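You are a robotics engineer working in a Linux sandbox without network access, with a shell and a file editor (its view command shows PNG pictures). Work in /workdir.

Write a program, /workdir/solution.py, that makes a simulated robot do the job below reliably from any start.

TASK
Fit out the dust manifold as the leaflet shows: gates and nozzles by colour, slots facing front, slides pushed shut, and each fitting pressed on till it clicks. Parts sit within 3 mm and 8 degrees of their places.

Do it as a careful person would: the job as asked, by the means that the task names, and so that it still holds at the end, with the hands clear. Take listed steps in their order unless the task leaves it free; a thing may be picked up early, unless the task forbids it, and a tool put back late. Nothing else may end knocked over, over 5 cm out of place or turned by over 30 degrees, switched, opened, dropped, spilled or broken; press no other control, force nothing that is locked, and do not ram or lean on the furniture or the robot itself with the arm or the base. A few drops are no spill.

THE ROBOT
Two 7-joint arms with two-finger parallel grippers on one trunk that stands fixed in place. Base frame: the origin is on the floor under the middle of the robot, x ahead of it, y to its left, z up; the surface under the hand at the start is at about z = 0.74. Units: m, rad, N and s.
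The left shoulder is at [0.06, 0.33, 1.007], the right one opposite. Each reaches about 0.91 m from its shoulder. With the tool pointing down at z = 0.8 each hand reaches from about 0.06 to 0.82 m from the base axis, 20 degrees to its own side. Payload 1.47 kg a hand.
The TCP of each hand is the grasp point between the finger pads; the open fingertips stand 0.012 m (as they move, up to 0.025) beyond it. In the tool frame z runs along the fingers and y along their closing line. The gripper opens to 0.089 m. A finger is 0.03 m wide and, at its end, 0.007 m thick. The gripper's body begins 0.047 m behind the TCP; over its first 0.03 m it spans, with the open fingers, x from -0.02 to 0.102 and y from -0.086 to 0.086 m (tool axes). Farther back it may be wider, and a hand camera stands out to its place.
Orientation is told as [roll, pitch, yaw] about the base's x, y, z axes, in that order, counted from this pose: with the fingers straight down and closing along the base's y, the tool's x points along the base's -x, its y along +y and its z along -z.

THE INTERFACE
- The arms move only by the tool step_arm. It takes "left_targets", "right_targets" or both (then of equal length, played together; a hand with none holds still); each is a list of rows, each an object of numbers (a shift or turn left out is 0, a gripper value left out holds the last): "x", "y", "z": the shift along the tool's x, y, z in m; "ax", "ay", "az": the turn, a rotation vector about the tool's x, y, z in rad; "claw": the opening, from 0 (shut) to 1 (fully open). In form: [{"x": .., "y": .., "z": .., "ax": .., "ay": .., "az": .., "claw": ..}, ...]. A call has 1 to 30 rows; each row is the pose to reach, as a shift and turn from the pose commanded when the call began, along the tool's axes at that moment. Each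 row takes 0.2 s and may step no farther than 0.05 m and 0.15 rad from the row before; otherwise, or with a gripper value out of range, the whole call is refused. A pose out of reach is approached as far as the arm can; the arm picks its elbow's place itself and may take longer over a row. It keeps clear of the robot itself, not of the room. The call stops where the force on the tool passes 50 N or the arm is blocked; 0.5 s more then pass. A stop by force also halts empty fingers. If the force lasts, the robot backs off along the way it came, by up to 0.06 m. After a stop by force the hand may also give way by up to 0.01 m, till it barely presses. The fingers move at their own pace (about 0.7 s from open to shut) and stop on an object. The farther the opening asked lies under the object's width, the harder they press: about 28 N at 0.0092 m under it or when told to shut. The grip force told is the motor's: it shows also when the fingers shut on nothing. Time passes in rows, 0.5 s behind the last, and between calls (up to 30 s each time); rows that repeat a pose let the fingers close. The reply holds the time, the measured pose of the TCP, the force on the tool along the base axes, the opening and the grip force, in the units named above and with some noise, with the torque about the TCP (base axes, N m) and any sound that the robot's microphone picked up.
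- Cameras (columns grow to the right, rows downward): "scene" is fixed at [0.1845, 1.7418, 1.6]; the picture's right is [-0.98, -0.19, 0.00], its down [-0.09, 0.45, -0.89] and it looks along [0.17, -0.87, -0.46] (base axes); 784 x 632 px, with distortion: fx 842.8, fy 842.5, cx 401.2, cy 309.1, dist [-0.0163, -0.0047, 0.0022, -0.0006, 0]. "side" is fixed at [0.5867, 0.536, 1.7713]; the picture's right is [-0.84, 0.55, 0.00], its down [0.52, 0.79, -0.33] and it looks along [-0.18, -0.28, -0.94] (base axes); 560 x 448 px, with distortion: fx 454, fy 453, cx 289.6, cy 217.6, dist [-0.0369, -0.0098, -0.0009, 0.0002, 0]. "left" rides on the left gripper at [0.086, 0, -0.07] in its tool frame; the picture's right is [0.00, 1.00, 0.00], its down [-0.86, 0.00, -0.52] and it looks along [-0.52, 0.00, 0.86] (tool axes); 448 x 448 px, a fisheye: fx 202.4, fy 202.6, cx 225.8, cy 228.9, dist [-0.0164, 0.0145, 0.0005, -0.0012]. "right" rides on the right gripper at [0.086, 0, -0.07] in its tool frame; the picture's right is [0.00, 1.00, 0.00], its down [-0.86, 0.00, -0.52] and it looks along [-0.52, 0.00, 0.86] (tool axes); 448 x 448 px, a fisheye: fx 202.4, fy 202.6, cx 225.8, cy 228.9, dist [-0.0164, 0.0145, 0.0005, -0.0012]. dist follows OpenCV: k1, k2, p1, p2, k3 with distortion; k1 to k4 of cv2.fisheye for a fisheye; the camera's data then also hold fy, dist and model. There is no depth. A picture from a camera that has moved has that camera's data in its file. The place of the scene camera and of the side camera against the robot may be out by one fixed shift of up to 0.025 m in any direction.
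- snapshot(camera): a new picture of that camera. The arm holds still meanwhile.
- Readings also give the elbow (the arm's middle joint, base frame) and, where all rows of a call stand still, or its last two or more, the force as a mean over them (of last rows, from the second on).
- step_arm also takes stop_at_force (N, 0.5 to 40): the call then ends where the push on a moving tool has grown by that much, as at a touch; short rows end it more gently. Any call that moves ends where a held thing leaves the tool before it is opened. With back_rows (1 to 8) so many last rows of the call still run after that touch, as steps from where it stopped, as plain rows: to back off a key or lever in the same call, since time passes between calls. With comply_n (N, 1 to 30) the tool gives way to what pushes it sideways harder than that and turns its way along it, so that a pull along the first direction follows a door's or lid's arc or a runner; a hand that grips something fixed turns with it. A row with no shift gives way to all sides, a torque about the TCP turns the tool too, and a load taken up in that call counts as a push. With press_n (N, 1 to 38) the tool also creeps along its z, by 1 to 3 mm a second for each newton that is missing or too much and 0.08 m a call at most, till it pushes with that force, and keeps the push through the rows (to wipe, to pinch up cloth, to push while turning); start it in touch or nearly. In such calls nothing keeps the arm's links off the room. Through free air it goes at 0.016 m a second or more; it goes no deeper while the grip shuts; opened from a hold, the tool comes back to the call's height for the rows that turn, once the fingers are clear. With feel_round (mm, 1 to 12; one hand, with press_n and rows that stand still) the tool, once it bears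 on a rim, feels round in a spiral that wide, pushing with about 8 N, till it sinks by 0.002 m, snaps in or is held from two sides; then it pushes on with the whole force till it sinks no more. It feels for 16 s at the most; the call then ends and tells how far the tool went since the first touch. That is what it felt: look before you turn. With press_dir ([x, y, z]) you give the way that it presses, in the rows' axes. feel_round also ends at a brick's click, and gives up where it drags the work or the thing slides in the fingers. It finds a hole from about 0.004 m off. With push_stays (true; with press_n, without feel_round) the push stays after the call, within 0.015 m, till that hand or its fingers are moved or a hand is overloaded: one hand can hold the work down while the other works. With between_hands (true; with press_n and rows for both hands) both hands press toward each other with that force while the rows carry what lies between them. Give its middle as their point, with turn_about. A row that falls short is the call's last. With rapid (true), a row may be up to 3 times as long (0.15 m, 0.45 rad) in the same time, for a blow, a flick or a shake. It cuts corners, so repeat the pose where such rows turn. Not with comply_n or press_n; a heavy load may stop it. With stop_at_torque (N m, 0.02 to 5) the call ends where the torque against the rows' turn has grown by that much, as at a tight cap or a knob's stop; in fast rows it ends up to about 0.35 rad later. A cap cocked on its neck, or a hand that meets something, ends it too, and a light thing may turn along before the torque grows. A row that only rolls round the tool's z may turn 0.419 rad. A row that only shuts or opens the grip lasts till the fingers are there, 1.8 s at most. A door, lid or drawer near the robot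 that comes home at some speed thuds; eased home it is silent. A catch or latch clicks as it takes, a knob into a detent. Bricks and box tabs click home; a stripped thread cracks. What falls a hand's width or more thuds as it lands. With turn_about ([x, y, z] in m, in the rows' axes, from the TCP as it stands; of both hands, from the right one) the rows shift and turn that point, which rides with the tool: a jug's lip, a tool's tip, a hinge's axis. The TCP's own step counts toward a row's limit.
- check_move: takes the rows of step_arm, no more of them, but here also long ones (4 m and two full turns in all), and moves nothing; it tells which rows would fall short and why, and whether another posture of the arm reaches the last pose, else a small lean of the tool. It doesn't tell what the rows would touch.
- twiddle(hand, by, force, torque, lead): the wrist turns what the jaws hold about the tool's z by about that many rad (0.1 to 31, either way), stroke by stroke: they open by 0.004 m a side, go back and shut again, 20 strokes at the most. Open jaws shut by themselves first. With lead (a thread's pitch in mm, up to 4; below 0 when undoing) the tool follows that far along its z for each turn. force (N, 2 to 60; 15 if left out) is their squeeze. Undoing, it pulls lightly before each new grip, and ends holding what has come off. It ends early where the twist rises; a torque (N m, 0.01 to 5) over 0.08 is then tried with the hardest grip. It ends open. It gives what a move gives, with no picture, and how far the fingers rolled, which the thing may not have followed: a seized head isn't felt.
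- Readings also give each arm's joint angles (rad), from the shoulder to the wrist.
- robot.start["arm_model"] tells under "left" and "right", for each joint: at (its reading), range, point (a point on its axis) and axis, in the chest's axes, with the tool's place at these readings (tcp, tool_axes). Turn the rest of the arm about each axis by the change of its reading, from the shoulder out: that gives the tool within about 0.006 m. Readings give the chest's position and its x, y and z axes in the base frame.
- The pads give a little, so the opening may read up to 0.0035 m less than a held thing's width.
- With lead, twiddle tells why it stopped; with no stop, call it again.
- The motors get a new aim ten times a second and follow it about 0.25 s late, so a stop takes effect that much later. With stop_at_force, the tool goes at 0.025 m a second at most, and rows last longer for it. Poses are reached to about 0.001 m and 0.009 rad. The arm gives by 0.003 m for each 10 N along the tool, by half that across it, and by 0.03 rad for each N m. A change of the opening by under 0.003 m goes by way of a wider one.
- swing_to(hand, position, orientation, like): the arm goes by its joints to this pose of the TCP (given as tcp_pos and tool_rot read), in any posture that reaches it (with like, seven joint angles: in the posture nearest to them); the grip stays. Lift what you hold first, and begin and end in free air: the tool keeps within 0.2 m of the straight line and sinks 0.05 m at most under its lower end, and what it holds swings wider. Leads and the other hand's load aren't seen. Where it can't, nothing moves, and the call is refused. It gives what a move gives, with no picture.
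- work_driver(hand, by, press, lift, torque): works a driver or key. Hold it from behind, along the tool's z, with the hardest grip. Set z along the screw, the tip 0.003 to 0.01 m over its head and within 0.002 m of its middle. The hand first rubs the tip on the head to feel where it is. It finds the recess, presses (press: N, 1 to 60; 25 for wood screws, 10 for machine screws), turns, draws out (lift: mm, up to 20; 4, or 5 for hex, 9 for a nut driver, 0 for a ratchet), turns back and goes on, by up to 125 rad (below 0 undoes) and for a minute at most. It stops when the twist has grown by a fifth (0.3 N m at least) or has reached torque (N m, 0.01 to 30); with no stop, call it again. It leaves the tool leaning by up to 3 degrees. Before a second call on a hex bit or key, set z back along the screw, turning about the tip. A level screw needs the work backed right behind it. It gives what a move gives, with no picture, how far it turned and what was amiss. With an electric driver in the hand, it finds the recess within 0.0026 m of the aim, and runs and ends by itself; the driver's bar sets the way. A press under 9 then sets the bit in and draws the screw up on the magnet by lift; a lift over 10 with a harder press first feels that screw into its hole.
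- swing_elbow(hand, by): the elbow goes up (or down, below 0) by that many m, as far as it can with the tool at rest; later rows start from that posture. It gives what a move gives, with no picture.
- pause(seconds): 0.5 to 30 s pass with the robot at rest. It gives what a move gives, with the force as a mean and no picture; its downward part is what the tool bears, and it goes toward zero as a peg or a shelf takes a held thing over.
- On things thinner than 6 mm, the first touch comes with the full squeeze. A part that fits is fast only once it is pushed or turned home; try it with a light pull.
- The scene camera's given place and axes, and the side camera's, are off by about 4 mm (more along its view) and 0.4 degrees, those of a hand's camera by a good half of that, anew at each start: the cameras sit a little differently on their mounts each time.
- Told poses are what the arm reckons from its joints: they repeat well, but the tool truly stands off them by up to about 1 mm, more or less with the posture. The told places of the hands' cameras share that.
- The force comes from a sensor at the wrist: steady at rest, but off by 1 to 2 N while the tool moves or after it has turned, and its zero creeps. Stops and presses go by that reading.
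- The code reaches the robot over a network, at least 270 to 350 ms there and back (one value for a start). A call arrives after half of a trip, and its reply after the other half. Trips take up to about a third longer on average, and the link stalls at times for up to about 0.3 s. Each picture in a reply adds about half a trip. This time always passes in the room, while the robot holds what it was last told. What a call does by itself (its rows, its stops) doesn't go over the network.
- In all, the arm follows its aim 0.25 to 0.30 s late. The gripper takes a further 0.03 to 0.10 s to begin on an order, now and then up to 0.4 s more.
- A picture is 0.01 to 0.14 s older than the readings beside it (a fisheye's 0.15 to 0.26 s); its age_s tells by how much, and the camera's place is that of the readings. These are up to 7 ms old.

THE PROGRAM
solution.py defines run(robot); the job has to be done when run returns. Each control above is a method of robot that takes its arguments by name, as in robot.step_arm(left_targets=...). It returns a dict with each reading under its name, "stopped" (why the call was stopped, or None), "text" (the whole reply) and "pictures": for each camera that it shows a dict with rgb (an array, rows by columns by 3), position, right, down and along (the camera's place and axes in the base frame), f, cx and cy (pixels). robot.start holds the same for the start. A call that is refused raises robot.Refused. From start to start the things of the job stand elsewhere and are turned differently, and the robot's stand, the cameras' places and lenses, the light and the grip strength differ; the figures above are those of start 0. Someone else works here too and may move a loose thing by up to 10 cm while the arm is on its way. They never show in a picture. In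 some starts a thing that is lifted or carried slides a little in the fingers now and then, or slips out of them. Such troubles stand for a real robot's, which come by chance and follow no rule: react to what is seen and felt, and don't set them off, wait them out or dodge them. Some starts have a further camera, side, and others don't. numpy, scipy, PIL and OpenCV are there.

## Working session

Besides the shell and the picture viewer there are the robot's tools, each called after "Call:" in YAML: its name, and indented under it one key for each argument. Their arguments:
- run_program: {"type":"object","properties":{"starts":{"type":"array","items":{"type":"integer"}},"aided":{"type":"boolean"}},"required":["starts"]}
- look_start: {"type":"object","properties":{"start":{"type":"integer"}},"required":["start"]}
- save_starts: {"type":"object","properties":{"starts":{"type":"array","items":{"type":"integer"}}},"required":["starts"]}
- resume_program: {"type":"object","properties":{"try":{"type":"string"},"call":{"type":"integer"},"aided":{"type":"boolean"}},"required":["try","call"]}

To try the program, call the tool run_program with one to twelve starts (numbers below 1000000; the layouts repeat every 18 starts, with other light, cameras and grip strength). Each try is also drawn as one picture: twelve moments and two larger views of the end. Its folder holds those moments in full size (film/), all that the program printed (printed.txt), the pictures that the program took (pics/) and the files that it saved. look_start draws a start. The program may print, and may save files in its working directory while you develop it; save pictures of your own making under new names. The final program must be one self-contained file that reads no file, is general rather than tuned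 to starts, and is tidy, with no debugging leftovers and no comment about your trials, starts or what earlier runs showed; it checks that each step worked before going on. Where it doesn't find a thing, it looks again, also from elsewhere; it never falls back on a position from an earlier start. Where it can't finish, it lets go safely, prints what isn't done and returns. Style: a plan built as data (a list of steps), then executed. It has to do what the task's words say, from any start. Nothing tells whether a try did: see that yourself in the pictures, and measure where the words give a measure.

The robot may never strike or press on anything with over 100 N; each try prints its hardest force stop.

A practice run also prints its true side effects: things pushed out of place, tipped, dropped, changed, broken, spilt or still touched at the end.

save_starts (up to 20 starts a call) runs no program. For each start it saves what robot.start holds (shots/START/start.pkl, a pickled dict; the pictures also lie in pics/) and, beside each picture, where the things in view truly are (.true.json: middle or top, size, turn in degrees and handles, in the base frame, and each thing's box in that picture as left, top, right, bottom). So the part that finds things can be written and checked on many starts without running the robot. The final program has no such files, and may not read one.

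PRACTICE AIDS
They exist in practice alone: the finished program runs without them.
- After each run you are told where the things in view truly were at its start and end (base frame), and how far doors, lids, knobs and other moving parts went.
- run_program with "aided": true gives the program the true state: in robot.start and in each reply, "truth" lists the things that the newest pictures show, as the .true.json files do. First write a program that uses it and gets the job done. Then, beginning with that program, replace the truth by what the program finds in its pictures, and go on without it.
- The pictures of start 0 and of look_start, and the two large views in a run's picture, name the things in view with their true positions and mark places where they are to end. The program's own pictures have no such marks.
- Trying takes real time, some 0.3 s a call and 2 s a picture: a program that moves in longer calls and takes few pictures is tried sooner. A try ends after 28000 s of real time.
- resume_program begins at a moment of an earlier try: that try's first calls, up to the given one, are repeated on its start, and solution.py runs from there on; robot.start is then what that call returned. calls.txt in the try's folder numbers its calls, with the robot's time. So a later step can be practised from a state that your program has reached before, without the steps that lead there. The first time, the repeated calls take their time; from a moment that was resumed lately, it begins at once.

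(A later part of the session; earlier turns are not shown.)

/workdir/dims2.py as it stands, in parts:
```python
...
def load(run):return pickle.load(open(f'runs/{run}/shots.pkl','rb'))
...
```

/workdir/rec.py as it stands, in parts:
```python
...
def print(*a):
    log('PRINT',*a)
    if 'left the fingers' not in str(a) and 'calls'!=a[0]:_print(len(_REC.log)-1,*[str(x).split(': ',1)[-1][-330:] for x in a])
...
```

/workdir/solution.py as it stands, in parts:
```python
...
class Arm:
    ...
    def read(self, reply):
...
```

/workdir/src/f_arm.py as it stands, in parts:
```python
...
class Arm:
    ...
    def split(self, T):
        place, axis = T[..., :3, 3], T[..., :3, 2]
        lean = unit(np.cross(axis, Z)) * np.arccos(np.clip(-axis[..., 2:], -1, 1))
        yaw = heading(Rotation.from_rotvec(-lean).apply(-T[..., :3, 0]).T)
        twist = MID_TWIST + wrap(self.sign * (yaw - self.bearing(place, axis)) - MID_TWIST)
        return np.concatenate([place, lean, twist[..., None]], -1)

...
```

Call:
run_program:
  starts: [2002,2003,2004,2005,2006,2007,2008,2009,2010,2011,2012,2013]

```text
start 2002: the program ran to its end; ended at 1004 s after 408 calls; force stops 0; side effects: none; picture: runs/020_start2002/film.png
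truly, at the start (base frame, m): gate slide middle [0.562, 0.105, 0.751], turned 47.0 degrees; gate slide middle [0.659, 0.099, 0.751], turned -22.0 degrees; gate slide middle [0.555, -0.061, 0.751], turned -153.0 degrees; blast gate middle [0.629, 0.236, 0.765], turned -65.0 degrees; hose nozzle middle [0.616, -0.159, 0.769], turned -97.0 degrees; blast gate middle [0.598, 0.443, 0.765], turned -128.0 degrees; hose nozzle middle [0.644, -0.075, 0.767], turned -56.0 degrees; blast gate middle [0.53, 0.292, 0.765], turned -87.0 degrees; hose nozzle middle [0.535, -0.368, 0.765], turned 175.0 degrees; pipe end cap middle [0.753, 0.367, 0.773], turned 37.0 degrees; vacuum hose cuff middle [0.707, -0.273, 0.773], turned 47.0 degrees
truly, at the end (base frame, m): gate slide middle [0.734, 0.04, 0.848], turned -90.0 degrees; gate slide middle [0.735, -0.054, 0.848], turned -90.0 degrees; gate slide middle [0.734, 0.135, 0.848], turned -90.0 degrees; blast gate middle [0.74, 0.135, 0.839], turned -90.0 degrees; hose nozzle middle [0.74, 0.135, 0.875], turned 74.0 degrees; blast gate middle [0.74, 0.04, 0.839], turned -90.0 degrees; hose nozzle middle [0.74, 0.04, 0.873], turned -72.0 degrees; blast gate middle [0.74, -0.055, 0.839], turned -90.0 degrees; hose nozzle middle [0.74, -0.055, 0.871], turned -140.0 degrees; pipe end cap middle [0.74, 0.204, 0.782], turned -180.0 degrees; vacuum hose cuff middle [0.74, -0.136, 0.782], turned 0.0 degrees
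press on the blue gate, slot to the front: the right arm did not get there: it fell short
shut the blue gate with a slide: the blue gate's slide did not go into its slot
press on the red nozzle: the red nozzle left the fingers
The manifold is fitted out.

start 2003: the program ran to its end; ended at 698 s after 301 calls; force stops 0; side effects: none; picture: runs/020_start2003/film.png
truly, at the start (base frame, m): gate slide middle [0.384, 0.269, 0.751], turned -62.0 degrees; gate slide middle [0.43, 0.174, 0.751], turned -74.0 degrees; gate slide middle [0.513, 0.013, 0.751], turned -153.0 degrees; blast gate middle [0.491, 0.338, 0.765], turned -120.0 degrees; hose nozzle middle [0.382, -0.143, 0.769], turned -112.0 degrees; blast gate middle [0.362, 0.523, 0.765], turned -29.0 degrees; hose nozzle middle [0.379, -0.022, 0.767], turned 26.0 degrees; blast gate middle [0.405, 0.373, 0.765], turned -87.0 degrees; hose nozzle middle [0.518, -0.155, 0.765], turned 173.0 degrees; pipe end cap middle [0.543, 0.488, 0.773], turned 10.0 degrees; vacuum hose cuff middle [0.509, -0.252, 0.773], turned 9.0 degrees; pipe rest middle [0.509, -0.252, 0.746], turned -95.0 degrees; leaflet middle [0.779, 0.076, 0.873], turned -80.0 degrees; pipe rest middle [0.543, 0.488, 0.746], turned -99.0 degrees
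truly, at the end (base frame, m): gate slide middle [0.584, 0.141, 0.848], turned -90.0 degrees; gate slide middle [0.584, 0.046, 0.848], turned -90.0 degrees; gate slide middle [0.584, 0.236, 0.848], turned -90.0 degrees; blast gate middle [0.59, 0.235, 0.839], turned -90.0 degrees; hose nozzle middle [0.59, 0.235, 0.875], turned -67.0 degrees; blast gate middle [0.59, 0.14, 0.839], turned -90.0 degrees; hose nozzle middle [0.59, 0.141, 0.874], turned 46.0 degrees; blast gate middle [0.59, 0.045, 0.839], turned -90.0 degrees; hose nozzle middle [0.59, 0.045, 0.871], turned -172.0 degrees; pipe end cap middle [0.59, 0.304, 0.782], turned 0.0 degrees; vacuum hose cuff middle [0.59, -0.036, 0.782], turned 1.0 degrees; pipe rest middle [0.543, 0.488, 0.746], turned -99.0 degrees
shut the blue gate with a slide: the blue gate's slide left the fingers
The manifold is fitted out.

start 2004: the program ran to its end; ended at 738 s after 295 calls; force stops 0; side effects: none; picture: runs/020_start2004/film.png
truly, at the start (base frame, m): gate slide middle [0.469, 0.148, 0.751], turned -77.0 degrees; gate slide middle [0.562, 0.085, 0.751], turned 48.0 degrees; gate slide middle [0.456, 0.006, 0.751], turned 151.0 degrees; blast gate middle [0.63, 0.179, 0.765], turned -99.0 degrees; hose nozzle middle [0.602, -0.166, 0.769], turned -118.0 degrees; blast gate middle [0.636, 0.385, 0.765], turned -116.0 degrees; hose nozzle middle [0.518, -0.146, 0.767], turned 72.0 degrees; blast gate middle [0.45, 0.245, 0.765], turned -120.0 degrees; hose nozzle middle [0.64, -0.362, 0.765], turned 97.0 degrees; pipe end cap middle [0.744, 0.417, 0.773], turned -3.0 degrees; vacuum hose cuff middle [0.731, -0.324, 0.773], turned 11.0 degrees; pipe rest middle [0.731, -0.324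, 0.746], turned -93.0 degrees
truly, at the end (base frame, m): gate slide middle [0.685, -0.054, 0.848], turned -90.0 degrees; gate slide middle [0.684, 0.04, 0.848], turned -90.0 degrees; gate slide middle [0.684, 0.135, 0.848], turned -90.0 degrees; blast gate middle [0.69, 0.135, 0.839], turned -90.0 degrees; hose nozzle middle [0.69, 0.135, 0.875], turned -75.0 degrees; blast gate middle [0.69, 0.04, 0.839], turned -90.0 degrees; hose nozzle middle [0.69, 0.04, 0.873], turned 43.0 degrees; blast gate middle [0.69, -0.055, 0.839], turned -90.0 degrees; hose nozzle middle [0.69, -0.055, 0.871], turned 142.0 degrees; pipe end cap middle [0.69, 0.204, 0.782], turned 0.0 degrees; vacuum hose cuff middle [0.69, -0.136, 0.782], turned 0.0 degrees
The manifold is fitted out.

start 2005: the program ran to its end; ended at 858 s after 361 calls; force stops 0; side effects: none; picture: runs/020_start2005/film.png
truly, at the start (base frame, m): gate slide middle [0.442, 0.291, 0.751], turned -116.0 degrees; gate slide middle [0.334, 0.149, 0.751], turned -33.0 degrees; gate slide middle [0.49, -0.021, 0.751], turned -88.0 degrees; blast gate middle [0.439, 0.379, 0.765], turned 80.0 degrees; hose nozzle middle [0.348, -0.097, 0.769], turned -57.0 degrees; blast gate middle [0.502, 0.571, 0.765], turned -116.0 degrees; hose nozzle middle [0.415, 0.003, 0.767], turned -7.0 degrees; blast gate middle [0.313, 0.384, 0.765], turned -61.0 degrees; hose nozzle middle [0.435, -0.271, 0.765], turned -119.0 degrees; pipe end cap middle [0.558, 0.465, 0.773], turned 41.0 degrees; vacuum hose cuff middle [0.59, -0.089, 0.773], turned 25.0 degrees; pipe rest middle [0.59, -0.089, 0.746], turned -79.0 degrees; leaflet middle [0.81, 0.118, 0.873], turned -93.0 degrees; pipe rest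 middle [0.558, 0.465, 0.746], turned -69.0 degrees
truly, at the end (base frame, m): gate slide middle [0.534, 0.14, 0.848], turned -90.0 degrees; gate slide middle [0.534, 0.045, 0.848], turned -90.0 degrees; gate slide middle [0.534, 0.235, 0.848], turned -90.0 degrees; blast gate middle [0.54, 0.235, 0.839], turned -90.0 degrees; hose nozzle middle [0.54, 0.235, 0.875], turned -12.0 degrees; blast gate middle [0.54, 0.14, 0.839], turned -90.0 degrees; hose nozzle middle [0.54, 0.14, 0.873], turned 4.0 degrees; blast gate middle [0.54, 0.045, 0.839], turned -90.0 degrees; hose nozzle middle [0.54, 0.045, 0.871], turned -89.0 degrees; pipe end cap middle [0.54, 0.304, 0.782], turned 1.0 degrees; vacuum hose cuff middle [0.54, -0.036, 0.782], turned 0.0 degrees; pipe rest middle [0.558, 0.465, 0.746], turned -69.0 degrees
shut the red gate with a slide: the red gate's slide has slid too far in the fingers
shut the yellow gate with a slide: the yellow gate's slide is not on its seat
The manifold is fitted out.

start 2006: the program ran to its end; ended at 694 s after 285 calls; force stops 0; side effects: none; picture: runs/020_start2006/film.png
truly, at the start (base frame, m): gate slide middle [0.52, 0.359, 0.751], turned 127.0 degrees; gate slide middle [0.546, 0.234, 0.751], turned -114.0 degrees; gate slide middle [0.563, 0.018, 0.751], turned 94.0 degrees; blast gate middle [0.495, 0.44, 0.765], turned -88.0 degrees; hose nozzle middle [0.435, -0.008, 0.769], turned -83.0 degrees; blast gate middle [0.544, 0.648, 0.765], turned 38.0 degrees; hose nozzle middle [0.462, 0.078, 0.767], turned 134.0 degrees; blast gate middle [0.533, 0.53, 0.765], turned -40.0 degrees; hose nozzle middle [0.429, -0.153, 0.765], turned 43.0 degrees; pipe end cap middle [0.653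, 0.574, 0.773], turned 6.0 degrees; vacuum hose cuff middle [0.703, -0.057, 0.773], turned 18.0 degrees; pipe rest middle [0.703, -0.057, 0.746], turned -86.0 degrees; leaflet middle [0.834, 0.235, 0.873], turned -98.0 degrees; pipe rest middle [0.653, 0.574, 0.746], turned -104.0 degrees
truly, at the end (base frame, m): gate slide middle [0.634, 0.145, 0.848], turned -90.0 degrees; gate slide middle [0.634, 0.24, 0.848], turned -90.0 degrees; gate slide middle [0.634, 0.335, 0.848], turned -90.0 degrees; blast gate middle [0.64, 0.335, 0.839], turned -90.0 degrees; hose nozzle middle [0.64, 0.335, 0.875], turned -38.0 degrees; blast gate middle [0.64, 0.24, 0.839], turned -90.0 degrees; hose nozzle middle [0.64, 0.24, 0.873], turned 150.0 degrees; blast gate middle [0.64, 0.145, 0.839], turned -90.0 degrees; hose nozzle middle [0.64, 0.145, 0.871], turned 91.0 degrees; pipe end cap middle [0.64, 0.404, 0.782], turned 180.0 degrees; vacuum hose cuff middle [0.64, 0.064, 0.782], turned -180.0 degrees
The manifold is fitted out.

start 2007: the program ran to its end; ended at 825 s after 347 calls; force stops 0; side effects: none; picture: runs/020_start2007/film.png
truly, at the start (base frame, m): gate slide middle [0.571, 0.325, 0.751], turned -149.0 degrees; gate slide middle [0.537, 0.195, 0.751], turned -108.0 degrees; gate slide middle [0.559, 0.081, 0.751], turned -77.0 degrees; blast gate middle [0.611, 0.418, 0.765], turned -97.0 degrees; hose nozzle middle [0.52, -0.111, 0.769], turned -119.0 degrees; blast gate middle [0.645, 0.64, 0.765], turned -70.0 degrees; hose nozzle middle [0.478, 0.047, 0.767], turned 109.0 degrees; blast gate middle [0.447, 0.492, 0.765], turned -82.0 degrees; hose nozzle middle [0.595, -0.242, 0.765], turned -114.0 degrees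; pipe end cap middle [0.704, 0.517, 0.773], turned 57.0 degrees; vacuum hose cuff middle [0.625, -0.121, 0.773], turned 0.0 degrees; pipe rest middle [0.625, -0.121, 0.746], turned -105.0 degrees
truly, at the end (base frame, m): gate slide middle [0.684, 0.19, 0.848], turned -90.0 degrees; gate slide middle [0.684, 0.095, 0.848], turned -90.0 degrees; gate slide middle [0.684, 0.285, 0.848], turned -90.0 degrees; blast gate middle [0.69, 0.285, 0.839], turned -90.0 degrees; hose nozzle middle [0.691, 0.285, 0.876], turned -93.0 degrees; blast gate middle [0.69, 0.19, 0.839], turned -90.0 degrees; hose nozzle middle [0.69, 0.19, 0.873], turned 139.0 degrees; blast gate middle [0.69, 0.095, 0.839], turned -90.0 degrees; hose nozzle middle [0.69, 0.096, 0.872], turned 171.0 degrees; pipe end cap middle [0.69, 0.354, 0.782], turned 180.0 degrees; vacuum hose cuff middle [0.69, 0.014, 0.782], turned 0.0 degrees
shut the yellow gate with a slide: the yellow gate's slide left the fingers
shut the yellow gate with a slide: the yellow gate's slide left the fingers
shut the blue gate with a slide: the blue gate's slide left the fingers
The manifold is fitted out.

start 2008: the program ran to its end; ended at 679 s after 283 calls; force stops 0; side effects: none; picture: runs/020_start2008/film.png
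truly, at the start (base frame, m): gate slide middle [0.467, 0.222, 0.751], turned 9.0 degrees; gate slide middle [0.597, 0.087, 0.751], turned 55.0 degrees; gate slide middle [0.47, 0.135, 0.751], turned 57.0 degrees; blast gate middle [0.596, 0.255, 0.765], turned -87.0 degrees; hose nozzle middle [0.524, -0.091, 0.769], turned -168.0 degrees; blast gate middle [0.656, 0.52, 0.765], turned -86.0 degrees; hose nozzle middle [0.609, -0.096, 0.767], turned 98.0 degrees; blast gate middle [0.455, 0.396, 0.765], turned -82.0 degrees; hose nozzle middle [0.516, -0.276, 0.765], turned -175.0 degrees; pipe end cap middle [0.627, 0.376, 0.773], turned 39.0 degrees; vacuum hose cuff middle [0.636, -0.229, 0.773], turned 28.0 degrees; pipe rest middle [0.636, -0.229, 0.746], turned -77.0 degrees
truly, at the end (base frame, m): gate slide middle [0.684, 0.09, 0.848], turned -90.0 degrees; gate slide middle [0.684, 0.185, 0.848], turned -90.0 degrees; gate slide middle [0.684, -0.005, 0.848], turned -90.0 degrees; blast gate middle [0.69, 0.185, 0.839], turned -90.0 degrees; hose nozzle middle [0.69, 0.185, 0.876], turned -137.0 degrees; blast gate middle [0.69, 0.09, 0.839], turned -90.0 degrees; hose nozzle middle [0.69, 0.09, 0.873], turned 113.0 degrees; blast gate middle [0.69, -0.005, 0.839], turned -90.0 degrees; hose nozzle middle [0.69, -0.005, 0.872], turned -146.0 degrees; pipe end cap middle [0.69, 0.254, 0.782], turned 180.0 degrees; vacuum hose cuff middle [0.69, -0.086, 0.782], turned 0.0 degrees
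The manifold is fitted out.

start 2009: the program ran to its end; ended at 680 s after 293 calls; force stops 0; side effects: none; picture: runs/020_start2009/film.png
truly, at the start (base frame, m): gate slide middle [0.356, 0.323, 0.751], turned 142.0 degrees; gate slide middle [0.483, 0.121, 0.751], turned -43.0 degrees; gate slide middle [0.361, 0.11, 0.751], turned -6.0 degrees; blast gate middle [0.488, 0.367, 0.765], turned -90.0 degrees; hose nozzle middle [0.382, -0.001, 0.769], turned -124.0 degrees; blast gate middle [0.493, 0.564, 0.765], turned -87.0 degrees; hose nozzle middle [0.475, -0.073, 0.767], turned -121.0 degrees; blast gate middle [0.39, 0.419, 0.765], turned -93.0 degrees; hose nozzle middle [0.444, -0.222, 0.765], turned -76.0 degrees; pipe end cap middle [0.507, 0.457, 0.773], turned 55.0 degrees; vacuum hose cuff middle [0.673, -0.055, 0.773], turned 15.0 degrees; pipe rest middle [0.507, 0.457, 0.746], turned -55.0 degrees; leaflet middle [0.747, 0.306, 0.873], turned -84.0 degrees
truly, at the end (base frame, m): gate slide middle [0.584, 0.19, 0.848], turned -90.0 degrees; gate slide middle [0.584, 0.285, 0.848], turned -90.0 degrees; gate slide middle [0.584, 0.095, 0.848], turned -90.0 degrees; blast gate middle [0.59, 0.285, 0.839], turned -90.0 degrees; hose nozzle middle [0.59, 0.285, 0.875], turned -81.0 degrees; blast gate middle [0.59, 0.19, 0.839], turned -90.0 degrees; hose nozzle middle [0.59, 0.19, 0.873], turned -103.0 degrees; blast gate middle [0.59, 0.095, 0.839], turned -90.0 degrees; hose nozzle middle [0.59, 0.095, 0.871], turned -32.0 degrees; pipe end cap middle [0.59, 0.354, 0.782], turned 180.0 degrees; vacuum hose cuff middle [0.59, 0.014, 0.782], turned 0.0 degrees; pipe rest middle [0.507, 0.457, 0.746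], turned -55.0 degrees
The manifold is fitted out.

start 2010: the program ran to its end; ended at 687 s after 295 calls; force stops 0; side effects: none; picture: runs/020_start2010/film.png
truly, at the start (base frame, m): gate slide middle [0.611, 0.189, 0.751], turned -95.0 degrees; gate slide middle [0.635, 0.02, 0.751], turned -84.0 degrees; gate slide middle [0.537, 0.102, 0.751], turned -100.0 degrees; blast gate middle [0.634, 0.29, 0.765], turned -93.0 degrees; hose nozzle middle [0.586, -0.09, 0.769], turned -179.0 degrees; blast gate middle [0.547, 0.498, 0.765], turned -9.0 degrees; hose nozzle middle [0.674, -0.11, 0.767], turned -120.0 degrees; blast gate middle [0.556, 0.419, 0.765], turned -90.0 degrees; hose nozzle middle [0.699, -0.348, 0.765], turned -146.0 degrees; pipe end cap middle [0.689, 0.455, 0.773], turned 20.0 degrees; vacuum hose cuff middle [0.692, -0.22, 0.773], turned -11.0 degrees; pipe rest middle [0.692, -0.22, 0.746], turned -116.0 degrees
truly, at the end (base frame, m): gate slide middle [0.734, -0.005, 0.848], turned -90.0 degrees; gate slide middle [0.734, 0.091, 0.848], turned -90.0 degrees; gate slide middle [0.734, 0.185, 0.848], turned -90.0 degrees; blast gate middle [0.74, 0.185, 0.839], turned -90.0 degrees; hose nozzle middle [0.74, 0.185, 0.875], turned -147.0 degrees; blast gate middle [0.74, 0.09, 0.839], turned -90.0 degrees; hose nozzle middle [0.74, 0.09, 0.873], turned -105.0 degrees; blast gate middle [0.74, -0.005, 0.839], turned -90.0 degrees; hose nozzle middle [0.74, -0.004, 0.872], turned -152.0 degrees; pipe end cap middle [0.74, 0.254, 0.782], turned -180.0 degrees; vacuum hose cuff middle [0.74, -0.086, 0.782], turned 0.0 degrees
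The manifold is fitted out.

start 2011: the program ran to its end; ended at 753 s after 314 calls; force stops 0; side effects: none; picture: runs/020_start2011/film.png
truly, at the start (base frame, m): gate slide middle [0.377, 0.289, 0.751], turned -140.0 degrees; gate slide middle [0.358, 0.194, 0.751], turned -64.0 degrees; gate slide middle [0.47, 0.188, 0.751], turned -81.0 degrees; blast gate middle [0.512, 0.295, 0.765], turned -76.0 degrees; hose nozzle middle [0.394, -0.073, 0.769], turned -8.0 degrees; blast gate middle [0.46, 0.568, 0.765], turned 179.0 degrees; hose nozzle middle [0.525, 0.016, 0.767], turned -61.0 degrees; blast gate middle [0.447, 0.382, 0.765], turned -86.0 degrees; hose nozzle middle [0.434, -0.204, 0.765], turned -36.0 degrees; pipe end cap middle [0.567, 0.43, 0.773], turned 36.0 degrees; vacuum hose cuff middle [0.526, -0.145, 0.773], turned -10.0 degrees; pipe rest middle [0.526, -0.145, 0.746], turned -115.0 degrees; pipe rest middle [0.567, 0.43, 0.746], turned -74.0 degrees
truly, at the end (base frame, m): gate slide middle [0.584, 0.285, 0.848], turned -90.0 degrees; gate slide middle [0.584, 0.095, 0.848], turned -90.0 degrees; gate slide middle [0.584, 0.19, 0.848], turned -90.0 degrees; blast gate middle [0.59, 0.285, 0.839], turned -90.0 degrees; hose nozzle middle [0.59, 0.285, 0.876], turned 35.0 degrees; blast gate middle [0.59, 0.19, 0.839], turned -90.0 degrees; hose nozzle middle [0.59, 0.19, 0.873], turned -95.0 degrees; blast gate middle [0.59, 0.095, 0.839], turned -90.0 degrees; hose nozzle middle [0.59, 0.095, 0.872], turned -5.0 degrees; pipe end cap middle [0.59, 0.354, 0.782], turned 180.0 degrees; vacuum hose cuff middle [0.59, 0.014, 0.782], turned 0.0 degrees; pipe rest middle [0.568, 0.433, 0.746],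 turned -74.0 degrees
press on the red gate, slot to the front: the red gate left the fingers
press on the blue nozzle: the blue nozzle left the fingers
The manifold is fitted out.

start 2012: the program ran to its end; ended at 709 s after 297 calls; force stops 0; side effects: none; picture: runs/020_start2012/film.png
truly, at the start (base frame, m): gate slide middle [0.5, 0.245, 0.751], turned -97.0 degrees; gate slide middle [0.521, 0.146, 0.751], turned -116.0 degrees; gate slide middle [0.578, 0.059, 0.751], turned 85.0 degrees; blast gate middle [0.596, 0.233, 0.765], turned -66.0 degrees; hose nozzle middle [0.489, -0.15, 0.769], turned -105.0 degrees; blast gate middle [0.587, 0.553, 0.765], turned -149.0 degrees; hose nozzle middle [0.46, -0.036, 0.767], turned -67.0 degrees; blast gate middle [0.6, 0.387, 0.765], turned -66.0 degrees; hose nozzle middle [0.613, -0.134, 0.765], turned -13.0 degrees; pipe end cap middle [0.694, 0.459, 0.773], turned 37.0 degrees; vacuum hose cuff middle [0.738, -0.162, 0.773], turned 0.0 degrees
truly, at the end (base frame, m): gate slide middle [0.684, 0.14, 0.848], turned -90.0 degrees; gate slide middle [0.684, 0.046, 0.848], turned -90.0 degrees; gate slide middle [0.684, 0.235, 0.848], turned -90.0 degrees; blast gate middle [0.69, 0.235, 0.839], turned -90.0 degrees; hose nozzle middle [0.69, 0.235, 0.875], turned -61.0 degrees; blast gate middle [0.69, 0.14, 0.839], turned -90.0 degrees; hose nozzle middle [0.69, 0.14, 0.873], turned -41.0 degrees; blast gate middle [0.69, 0.045, 0.839], turned -90.0 degrees; hose nozzle middle [0.69, 0.045, 0.871], turned 3.0 degrees; pipe end cap middle [0.69, 0.304, 0.782], turned 0.0 degrees; vacuum hose cuff middle [0.69, -0.036, 0.782], turned 1.0 degrees
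The manifold is fitted out.

start 2013: the program ran to its end; ended at 843 s after 361 calls; force stops 0; side effects: none; picture: runs/020_start2013/film.png
truly, at the start (base frame, m): gate slide middle [0.528, 0.308, 0.751], turned -107.0 degrees; gate slide middle [0.432, 0.367, 0.751], turned 123.0 degrees; gate slide middle [0.473, 0.186, 0.751], turned -53.0 degrees; blast gate middle [0.526, 0.425, 0.765], turned -115.0 degrees; hose nozzle middle [0.445, 0.036, 0.769], turned -89.0 degrees; blast gate middle [0.565, 0.67, 0.765], turned -89.0 degrees; hose nozzle middle [0.555, 0.086, 0.767], turned 155.0 degrees; blast gate middle [0.438, 0.528, 0.765], turned -52.0 degrees; hose nozzle middle [0.556, -0.125, 0.765], turned -144.0 degrees; pipe end cap middle [0.736, 0.539, 0.773], turned 53.0 degrees; vacuum hose cuff middle [0.673, -0.02, 0.773], turned -9.0 degrees
truly, at the end (base frame, m): gate slide middle [0.634, 0.335, 0.848], turned -90.0 degrees; gate slide middle [0.634, 0.24, 0.848], turned -90.0 degrees; gate slide middle [0.634, 0.145, 0.848], turned -90.0 degrees; blast gate middle [0.64, 0.335, 0.839], turned -90.0 degrees; hose nozzle middle [0.64, 0.335, 0.875], turned -59.0 degrees; blast gate middle [0.64, 0.24, 0.839], turned -90.0 degrees; hose nozzle middle [0.64, 0.24, 0.873], turned 139.0 degrees; blast gate middle [0.64, 0.145, 0.839], turned -90.0 degrees; hose nozzle middle [0.64, 0.145, 0.871], turned -113.0 degrees; pipe end cap middle [0.64, 0.404, 0.782], turned 0.0 degrees; vacuum hose cuff middle [0.64, 0.064, 0.782], turned -180.0 degrees
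press on the yellow gate, slot to the front: the yellow gate left the fingers
shut the red gate with a slide: the red gate's slide left the fingers
shut the yellow gate with a slide: the yellow gate's slide left the fingers
The manifold is fitted out.
```

```bash
cd /workdir && cat > cl.py <<'E'
import sys,glob,json,numpy as np
run=sys.argv[1];a,b=int(sys.argv[2]),int(sys.argv[3])
pics=sorted(f for f in glob.glob(f'runs/{run}/pics/*.json') if '000_' not in f);k=0;t0=0;o=[]
for l in open(f'runs/{run}/calls.txt'):
    i,t,_,n=l.split()[:4];i=int(i);t=float(t);s=f'{i}:{"" if n=="step_arm" else n[:7]+":"}{t-t0:.1f}';t0=t
    if n=='snapshot':
        s='\n%d[%s %s]'%(i,pics[k].split('/')[-1][:5],np.round(json.load(open(pics[k]))['position'],2).tolist());k+=1
    if a<=i<=b:o.append(s)
print(*o)
E
python cl.py 020_start2002 70 275; python cl.py 020_start2005 170 255
```

```text
70:2.8 
71[091_l [0.64, 0.41, 0.87]] 72:2.1 73:2.0 74:6.9 
75[096_l [0.72, 0.04, 0.98]] 76:3.1 77:3.5 78:2.8 79:1.7 80:4.0 81:1.3 
82[105_l [0.77, 0.04, 1.01]] 83:check_m:1.3 84:6.9 
85[108_l [0.4, 0.4, 0.9]] 86:swing_e:2.6 87:4.1 88:swing_t:5.0 89:swing_t:2.9 90:check_m:0.4 91:check_m:0.4 92:4.7 
93[118_r [0.53, 0.29, 0.94]] 94:1.8 95:2.7 
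96[121_r [0.53, 0.33, 0.88]] 97:2.1 98:2.0 99:6.6 
100[126_r [0.67, -0.02, 0.98]] 101:2.6 102:1.1 103:check_m:5.0 104:4.4 105:4.2 106:1.3 107:4.0 108:3.8 109:swing_t:2.9 110:swing_t:2.8 111:check_m:0.4 112:3.6 
113[141_l [0.54, -0.04, 1.02]] 114:4.9 115:swing_t:2.6 116:swing_t:2.8 117:check_m:0.4 118:check_m:0.4 119:4.2 
120[149_r [0.49, 0.09, 0.88]] 121:2.1 122:2.7 
123[153_r [0.51, 0.07, 0.81]] 124:2.1 125:1.9 126:3.7 
127[157_r [0.56, -0.05, 0.92]] 128:3.2 129:2.8 130:3.0 131:1.4 132:4.0 133:1.5 
134[165_r [0.6, -0.05, 0.95]] 135:5.2 136:swing_t:2.9 137:swing_t:4.7 138:check_m:0.4 139:check_m:0.5 140:4.4 
141[173_l [0.5, 0.05, 0.91]] 142:2.1 143:2.7 
144[176_l [0.5, 0.05, 0.84]] 145:2.4 146:1.9 147:7.6 148:5.3 
149[182_l [0.53, 0.14, 0.97]] 150:3.0 151:3.5 152:3.8 153:1.3 154:4.0 155:swing_e:1.7 156:check_m:0.3 157:swing_e:1.5 158:3.1 159:6.2 160:1.3 161:1.6 162:1.2 
163[197_l [0.58, 0.14, 0.98]] 164:check_m:1.5 165:check_m:0.4 166:6.2 
167[202_l [0.66, 0.01, 0.9]] 168:2.1 169:2.7 
170[205_l [0.66, 0.02, 0.82]] 171:2.2 172:1.9 173:7.0 
174[209_l [0.52, 0.04, 0.96]] 175:3.1 176:3.5 177:3.8 178:1.3 179:3.9 180:check_m:0.4 181:3.2 182:6.0 183:1.3 184:1.5 185:1.1 
186[222_l [0.58, 0.04, 0.98]] 187:check_m:1.8 188:check_m:0.4 189:7.6 190:3.5 
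191[228_l [0.64, 0.04, 0.94]] 192:2.0 193:2.7 
194[231_l [0.66, 0.09, 0.88]] 195:2.4 196:1.9 197:swing_e:1.4 198:5.2 
199[237_l [0.64, -0.05, 1.01]] 200:2.8 201:2.6 202:1.5 203:1.8 204:3.0 205:1.3 206:1.7 207:3.0 208:1.3 209:1.7 210:3.6 211:2.8 212:1.6 213:2.2 214:1.7 215:2.9 216:1.4 217:1.7 218:2.9 219:1.3 220:1.7 221:3.0 222:1.3 223:check_m:2.6 224:6.6 225:3.9 226:1.3 227:3.9 228:swing_e:1.8 229:3.8 230:swing_t:2.1 231:swing_t:3.4 232:check_m:0.4 233:3.2 
234[274_r [0.46, 0.01, 1.02]] 235:check_m:1.3 236:check_m:0.3 237:4.8 
238[279_r [0.61, 0.09, 0.9]] 239:2.1 240:2.9 
241[282_r [0.6, 0.08, 0.82]] 242:2.1 243:1.9 244:6.5 
245[286_r [0.51, -0.05, 0.95]] 246:3.0 247:3.5 248:4.5 249:1.5 250:4.7 251:check_m:0.4 252:3.2 253:5.9 254:1.3 255:1.5 256:1.2 
257[299_r [0.58, -0.05, 0.98]] 258:5.6 259:swing_t:2.1 260:swing_t:3.9 261:check_m:0.4 262:check_m:0.3 263:5.4 
264[306_l [0.49, -0.13, 0.91]] 265:2.0 266:2.7 
267[310_l [0.51, -0.13, 0.84]] 268:1.6 269:1.9 270:5.2 271:3.6 272:swing_t:2.9 273:swing_t:2.6 274:check_m:0.5 275:4.2
170:swing_t:3.1 171:check_m:0.3 172:check_m:0.4 173:4.7 
174[209_r [0.34, 0.32, 0.85]] 175:1.8 176:2.7 
177[212_r [0.37, 0.31, 0.79]] 178:2.2 179:1.9 180:4.7 
181[217_r [0.31, 0.14, 0.92]] 182:3.1 183:3.5 184:3.8 185:1.3 186:3.9 187:check_m:0.4 188:3.3 189:6.1 190:1.4 191:1.5 192:1.1 
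193[230_r [0.39, 0.14, 0.98]] 194:check_m:1.1 195:2.8 
196[233_r [0.3, 0.07, 1.0]] 197:3.7 198:swing_t:2.9 199:swing_t:2.8 200:check_m:0.4 201:2.9 
202[239_l [0.28, 0.15, 0.99]] 203:3.5 204:swing_t:2.8 205:swing_t:2.7 206:check_m:0.4 207:2.8 
208[246_l [0.48, 0.08, 1.02]] 209:3.8 210:swing_t:2.7 211:swing_t:3.3 212:check_m:0.3 213:check_m:0.4 214:3.9 
215[253_r [0.31, 0.24, 0.91]] 216:1.9 217:2.8 
218[257_r [0.31, 0.24, 0.84]] 219:2.1 220:1.9 221:4.4 
222[261_r [0.33, 0.14, 0.97]] 223:3.4 224:3.5 225:3.8 226:1.3 227:3.9 228:check_m:0.4 229:3.2 230:6.3 231:1.4 232:1.5 233:1.1 
234[274_r [0.38, 0.14, 0.98]] 235:5.1 236:swing_t:2.9 237:swing_t:2.9 238:check_m:0.4 239:check_m:0.4 240:3.4 
241[282_l [0.27, 0.05, 0.91]] 242:1.8 243:2.7 
244[285_l [0.27, 0.05, 0.84]] 245:2.6 246:1.9 247:4.5 
248[289_l [0.33, 0.04, 0.97]] 249:3.0 250:3.7 251:3.7 252:1.4 253:4.0 254:check_m:0.3 255:3.3
```

View /workdir/runs/020_start2005/film.png

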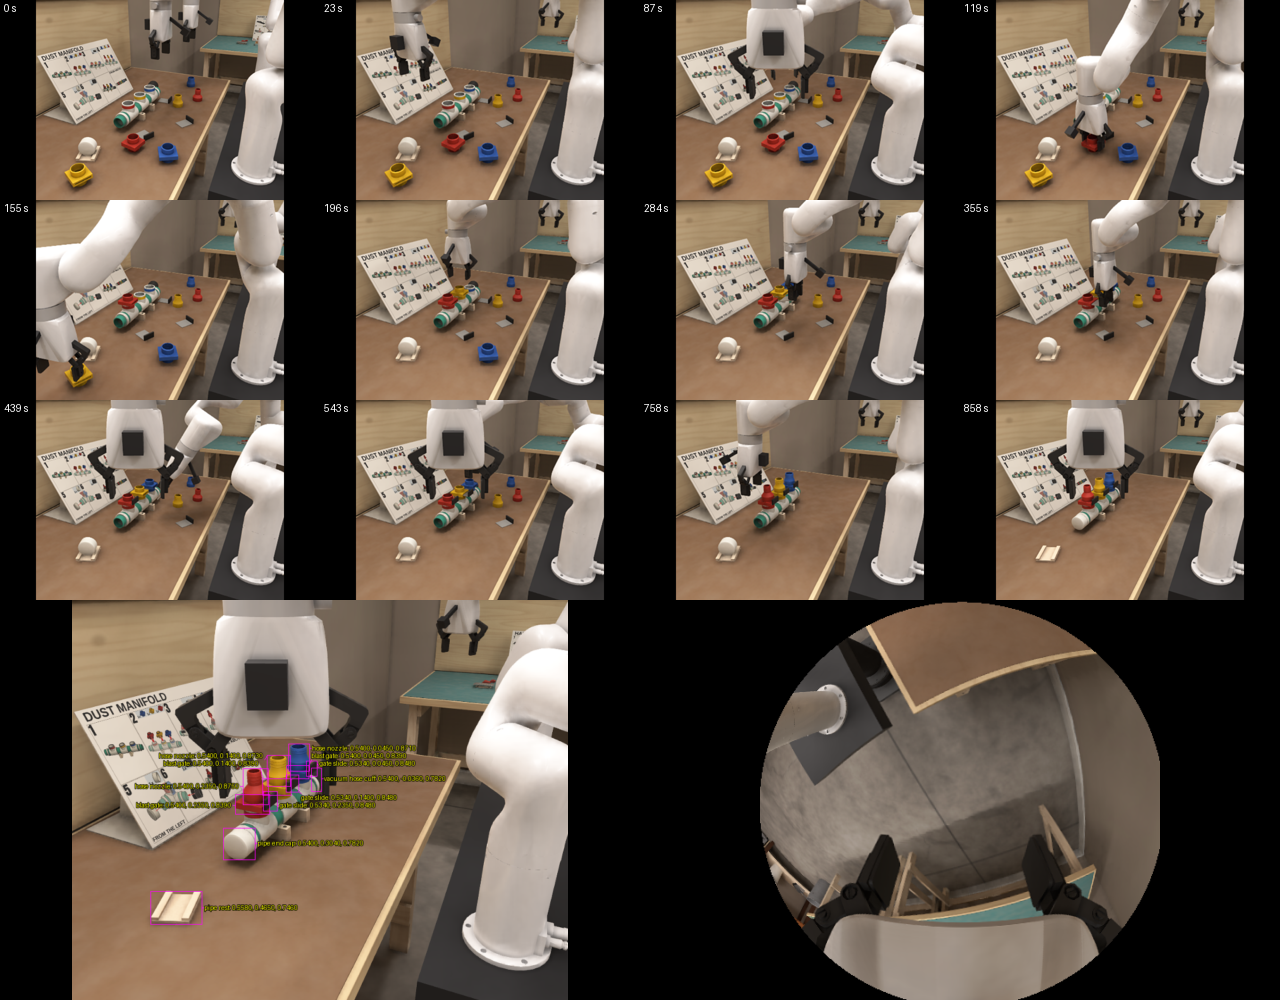

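```bash
cd /workdir && md5sum solution.py v/final_020.py && wc -l solution.py && python -c "import ast;ast.parse(open('solution.py').read());print('parses')" && grep -nE "open\(|pickle|np\.load|imwrite|truth|start [0-9]|trial" solution.py | head; sed -n 1,60p solution.py
```

```text
3077ab243d5b388b4832533a947d6add  solution.py
3077ab243d5b388b4832533a947d6add  v/final_020.py
1871 solution.py
parses
"""Fits out the dust manifold: gates, slides, nozzles, end cap and hose cuff.

Things are found by fitting models of their shapes to the hand cameras'
pictures. Each part is looked at before it is taken, measured in the fingers
together with its seat, put on by feel, and measured again once it is let go.
"""
import collections
import contextlib
import functools
import itertools

import cv2
import numpy as np
from scipy.ndimage import gaussian_filter1d, maximum_filter1d
from scipy.spatial import cKDTree
from scipy.spatial.transform import Rotation

MM = 1e-3
DEG = np.pi / 180
X, Y, Z = np.eye(3)
inv = np.linalg.inv
norm = np.linalg.norm


# ---------------------------------------------------------------- poses

def pose(shift=(0, 0, 0), turn=(0, 0, 0)):
    """A 4x4 pose from a shift and a rotation vector."""
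    T = np.eye(4)
    T[:3, :3] = Rotation.from_rotvec(turn).as_matrix()
    T[:3, 3] = shift
    return T


def rot(turn):
    return pose(turn=turn)


def apply(T, points):
    return np.asarray(points) @ T[:3, :3].T + T[:3, 3]


def moved(T, shift=(0, 0, 0), turn=(0, 0, 0)):
    """T shifted, and turned about its own origin, along the base axes."""
    out = pose(T[:3, 3] + shift, turn)
    out[:3, :3] = out[:3, :3] @ T[:3, :3]
    return out


def between(A, B):
    """The shift and turn for which moved(A, shift, turn) is B."""
    return B[:3, 3] - A[:3, 3], Rotation.from_matrix(B[:3, :3] @ A[:3, :3].T).as_rotvec()


def unit(v):
    return v / (norm(v, axis=-1, keepdims=True) + 1e-12)


def wrap(angle):
    return (angle + np.pi) % (2 * np.pi) - np.pi
```

```bash
cd /workdir && cat src/h_plan.py
```

```text
# ---------------------------------------------------------------- the plan

Step = collections.namedtuple("Step", "text action arguments")
COLOURS = ("red", "yellow", "blue")
ATTEMPTS = 8


def make_plan():
    """The steps in the leaflet's order."""
    plan = [Step("find the manifold and the parts", Fitter.survey, ())]
    plan += [Step(f"press on the {c} gate, slot to the front", Fitter.press_on, (f"{c} gate",)) for c in COLOURS]
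    plan += [Step(f"shut the {c} gate with a slide", Fitter.slide_in, (f"{c} gate's slide",)) for c in COLOURS]
    plan += [Step(f"press on the {c} nozzle", Fitter.press_on, (f"{c} nozzle",)) for c in COLOURS]
    plan += [Step(f"press on the {name}", Fitter.press_on, (name,)) for name in ("end cap", "hose cuff")]
    plan += [Step("look the work over", Fitter.inspect, ([step.arguments[0] for step in plan[1:]],))]
    return plan + [Step("take the hands clear", Fitter.park, ())]


def carry_out(fitter, step):
    for _ in range(ATTEMPTS):
        try:
            step.action(fitter, *step.arguments)
            return True
        except (Setback, fitter.robot.Refused) as trouble:
            print(f"{step.text}: {trouble}")
            fitter.recover()
    return False


def run(robot):
    fitter, plan = Fitter(robot), make_plan()
    for k, step in enumerate(plan):
        if not carry_out(fitter, step):
            print("Not done: " + "; ".join(later.text for later in plan[k:]))
            with contextlib.suppress(Setback, robot.Refused):
                fitter.park()
            return
    print("The manifold is fitted out.")
```

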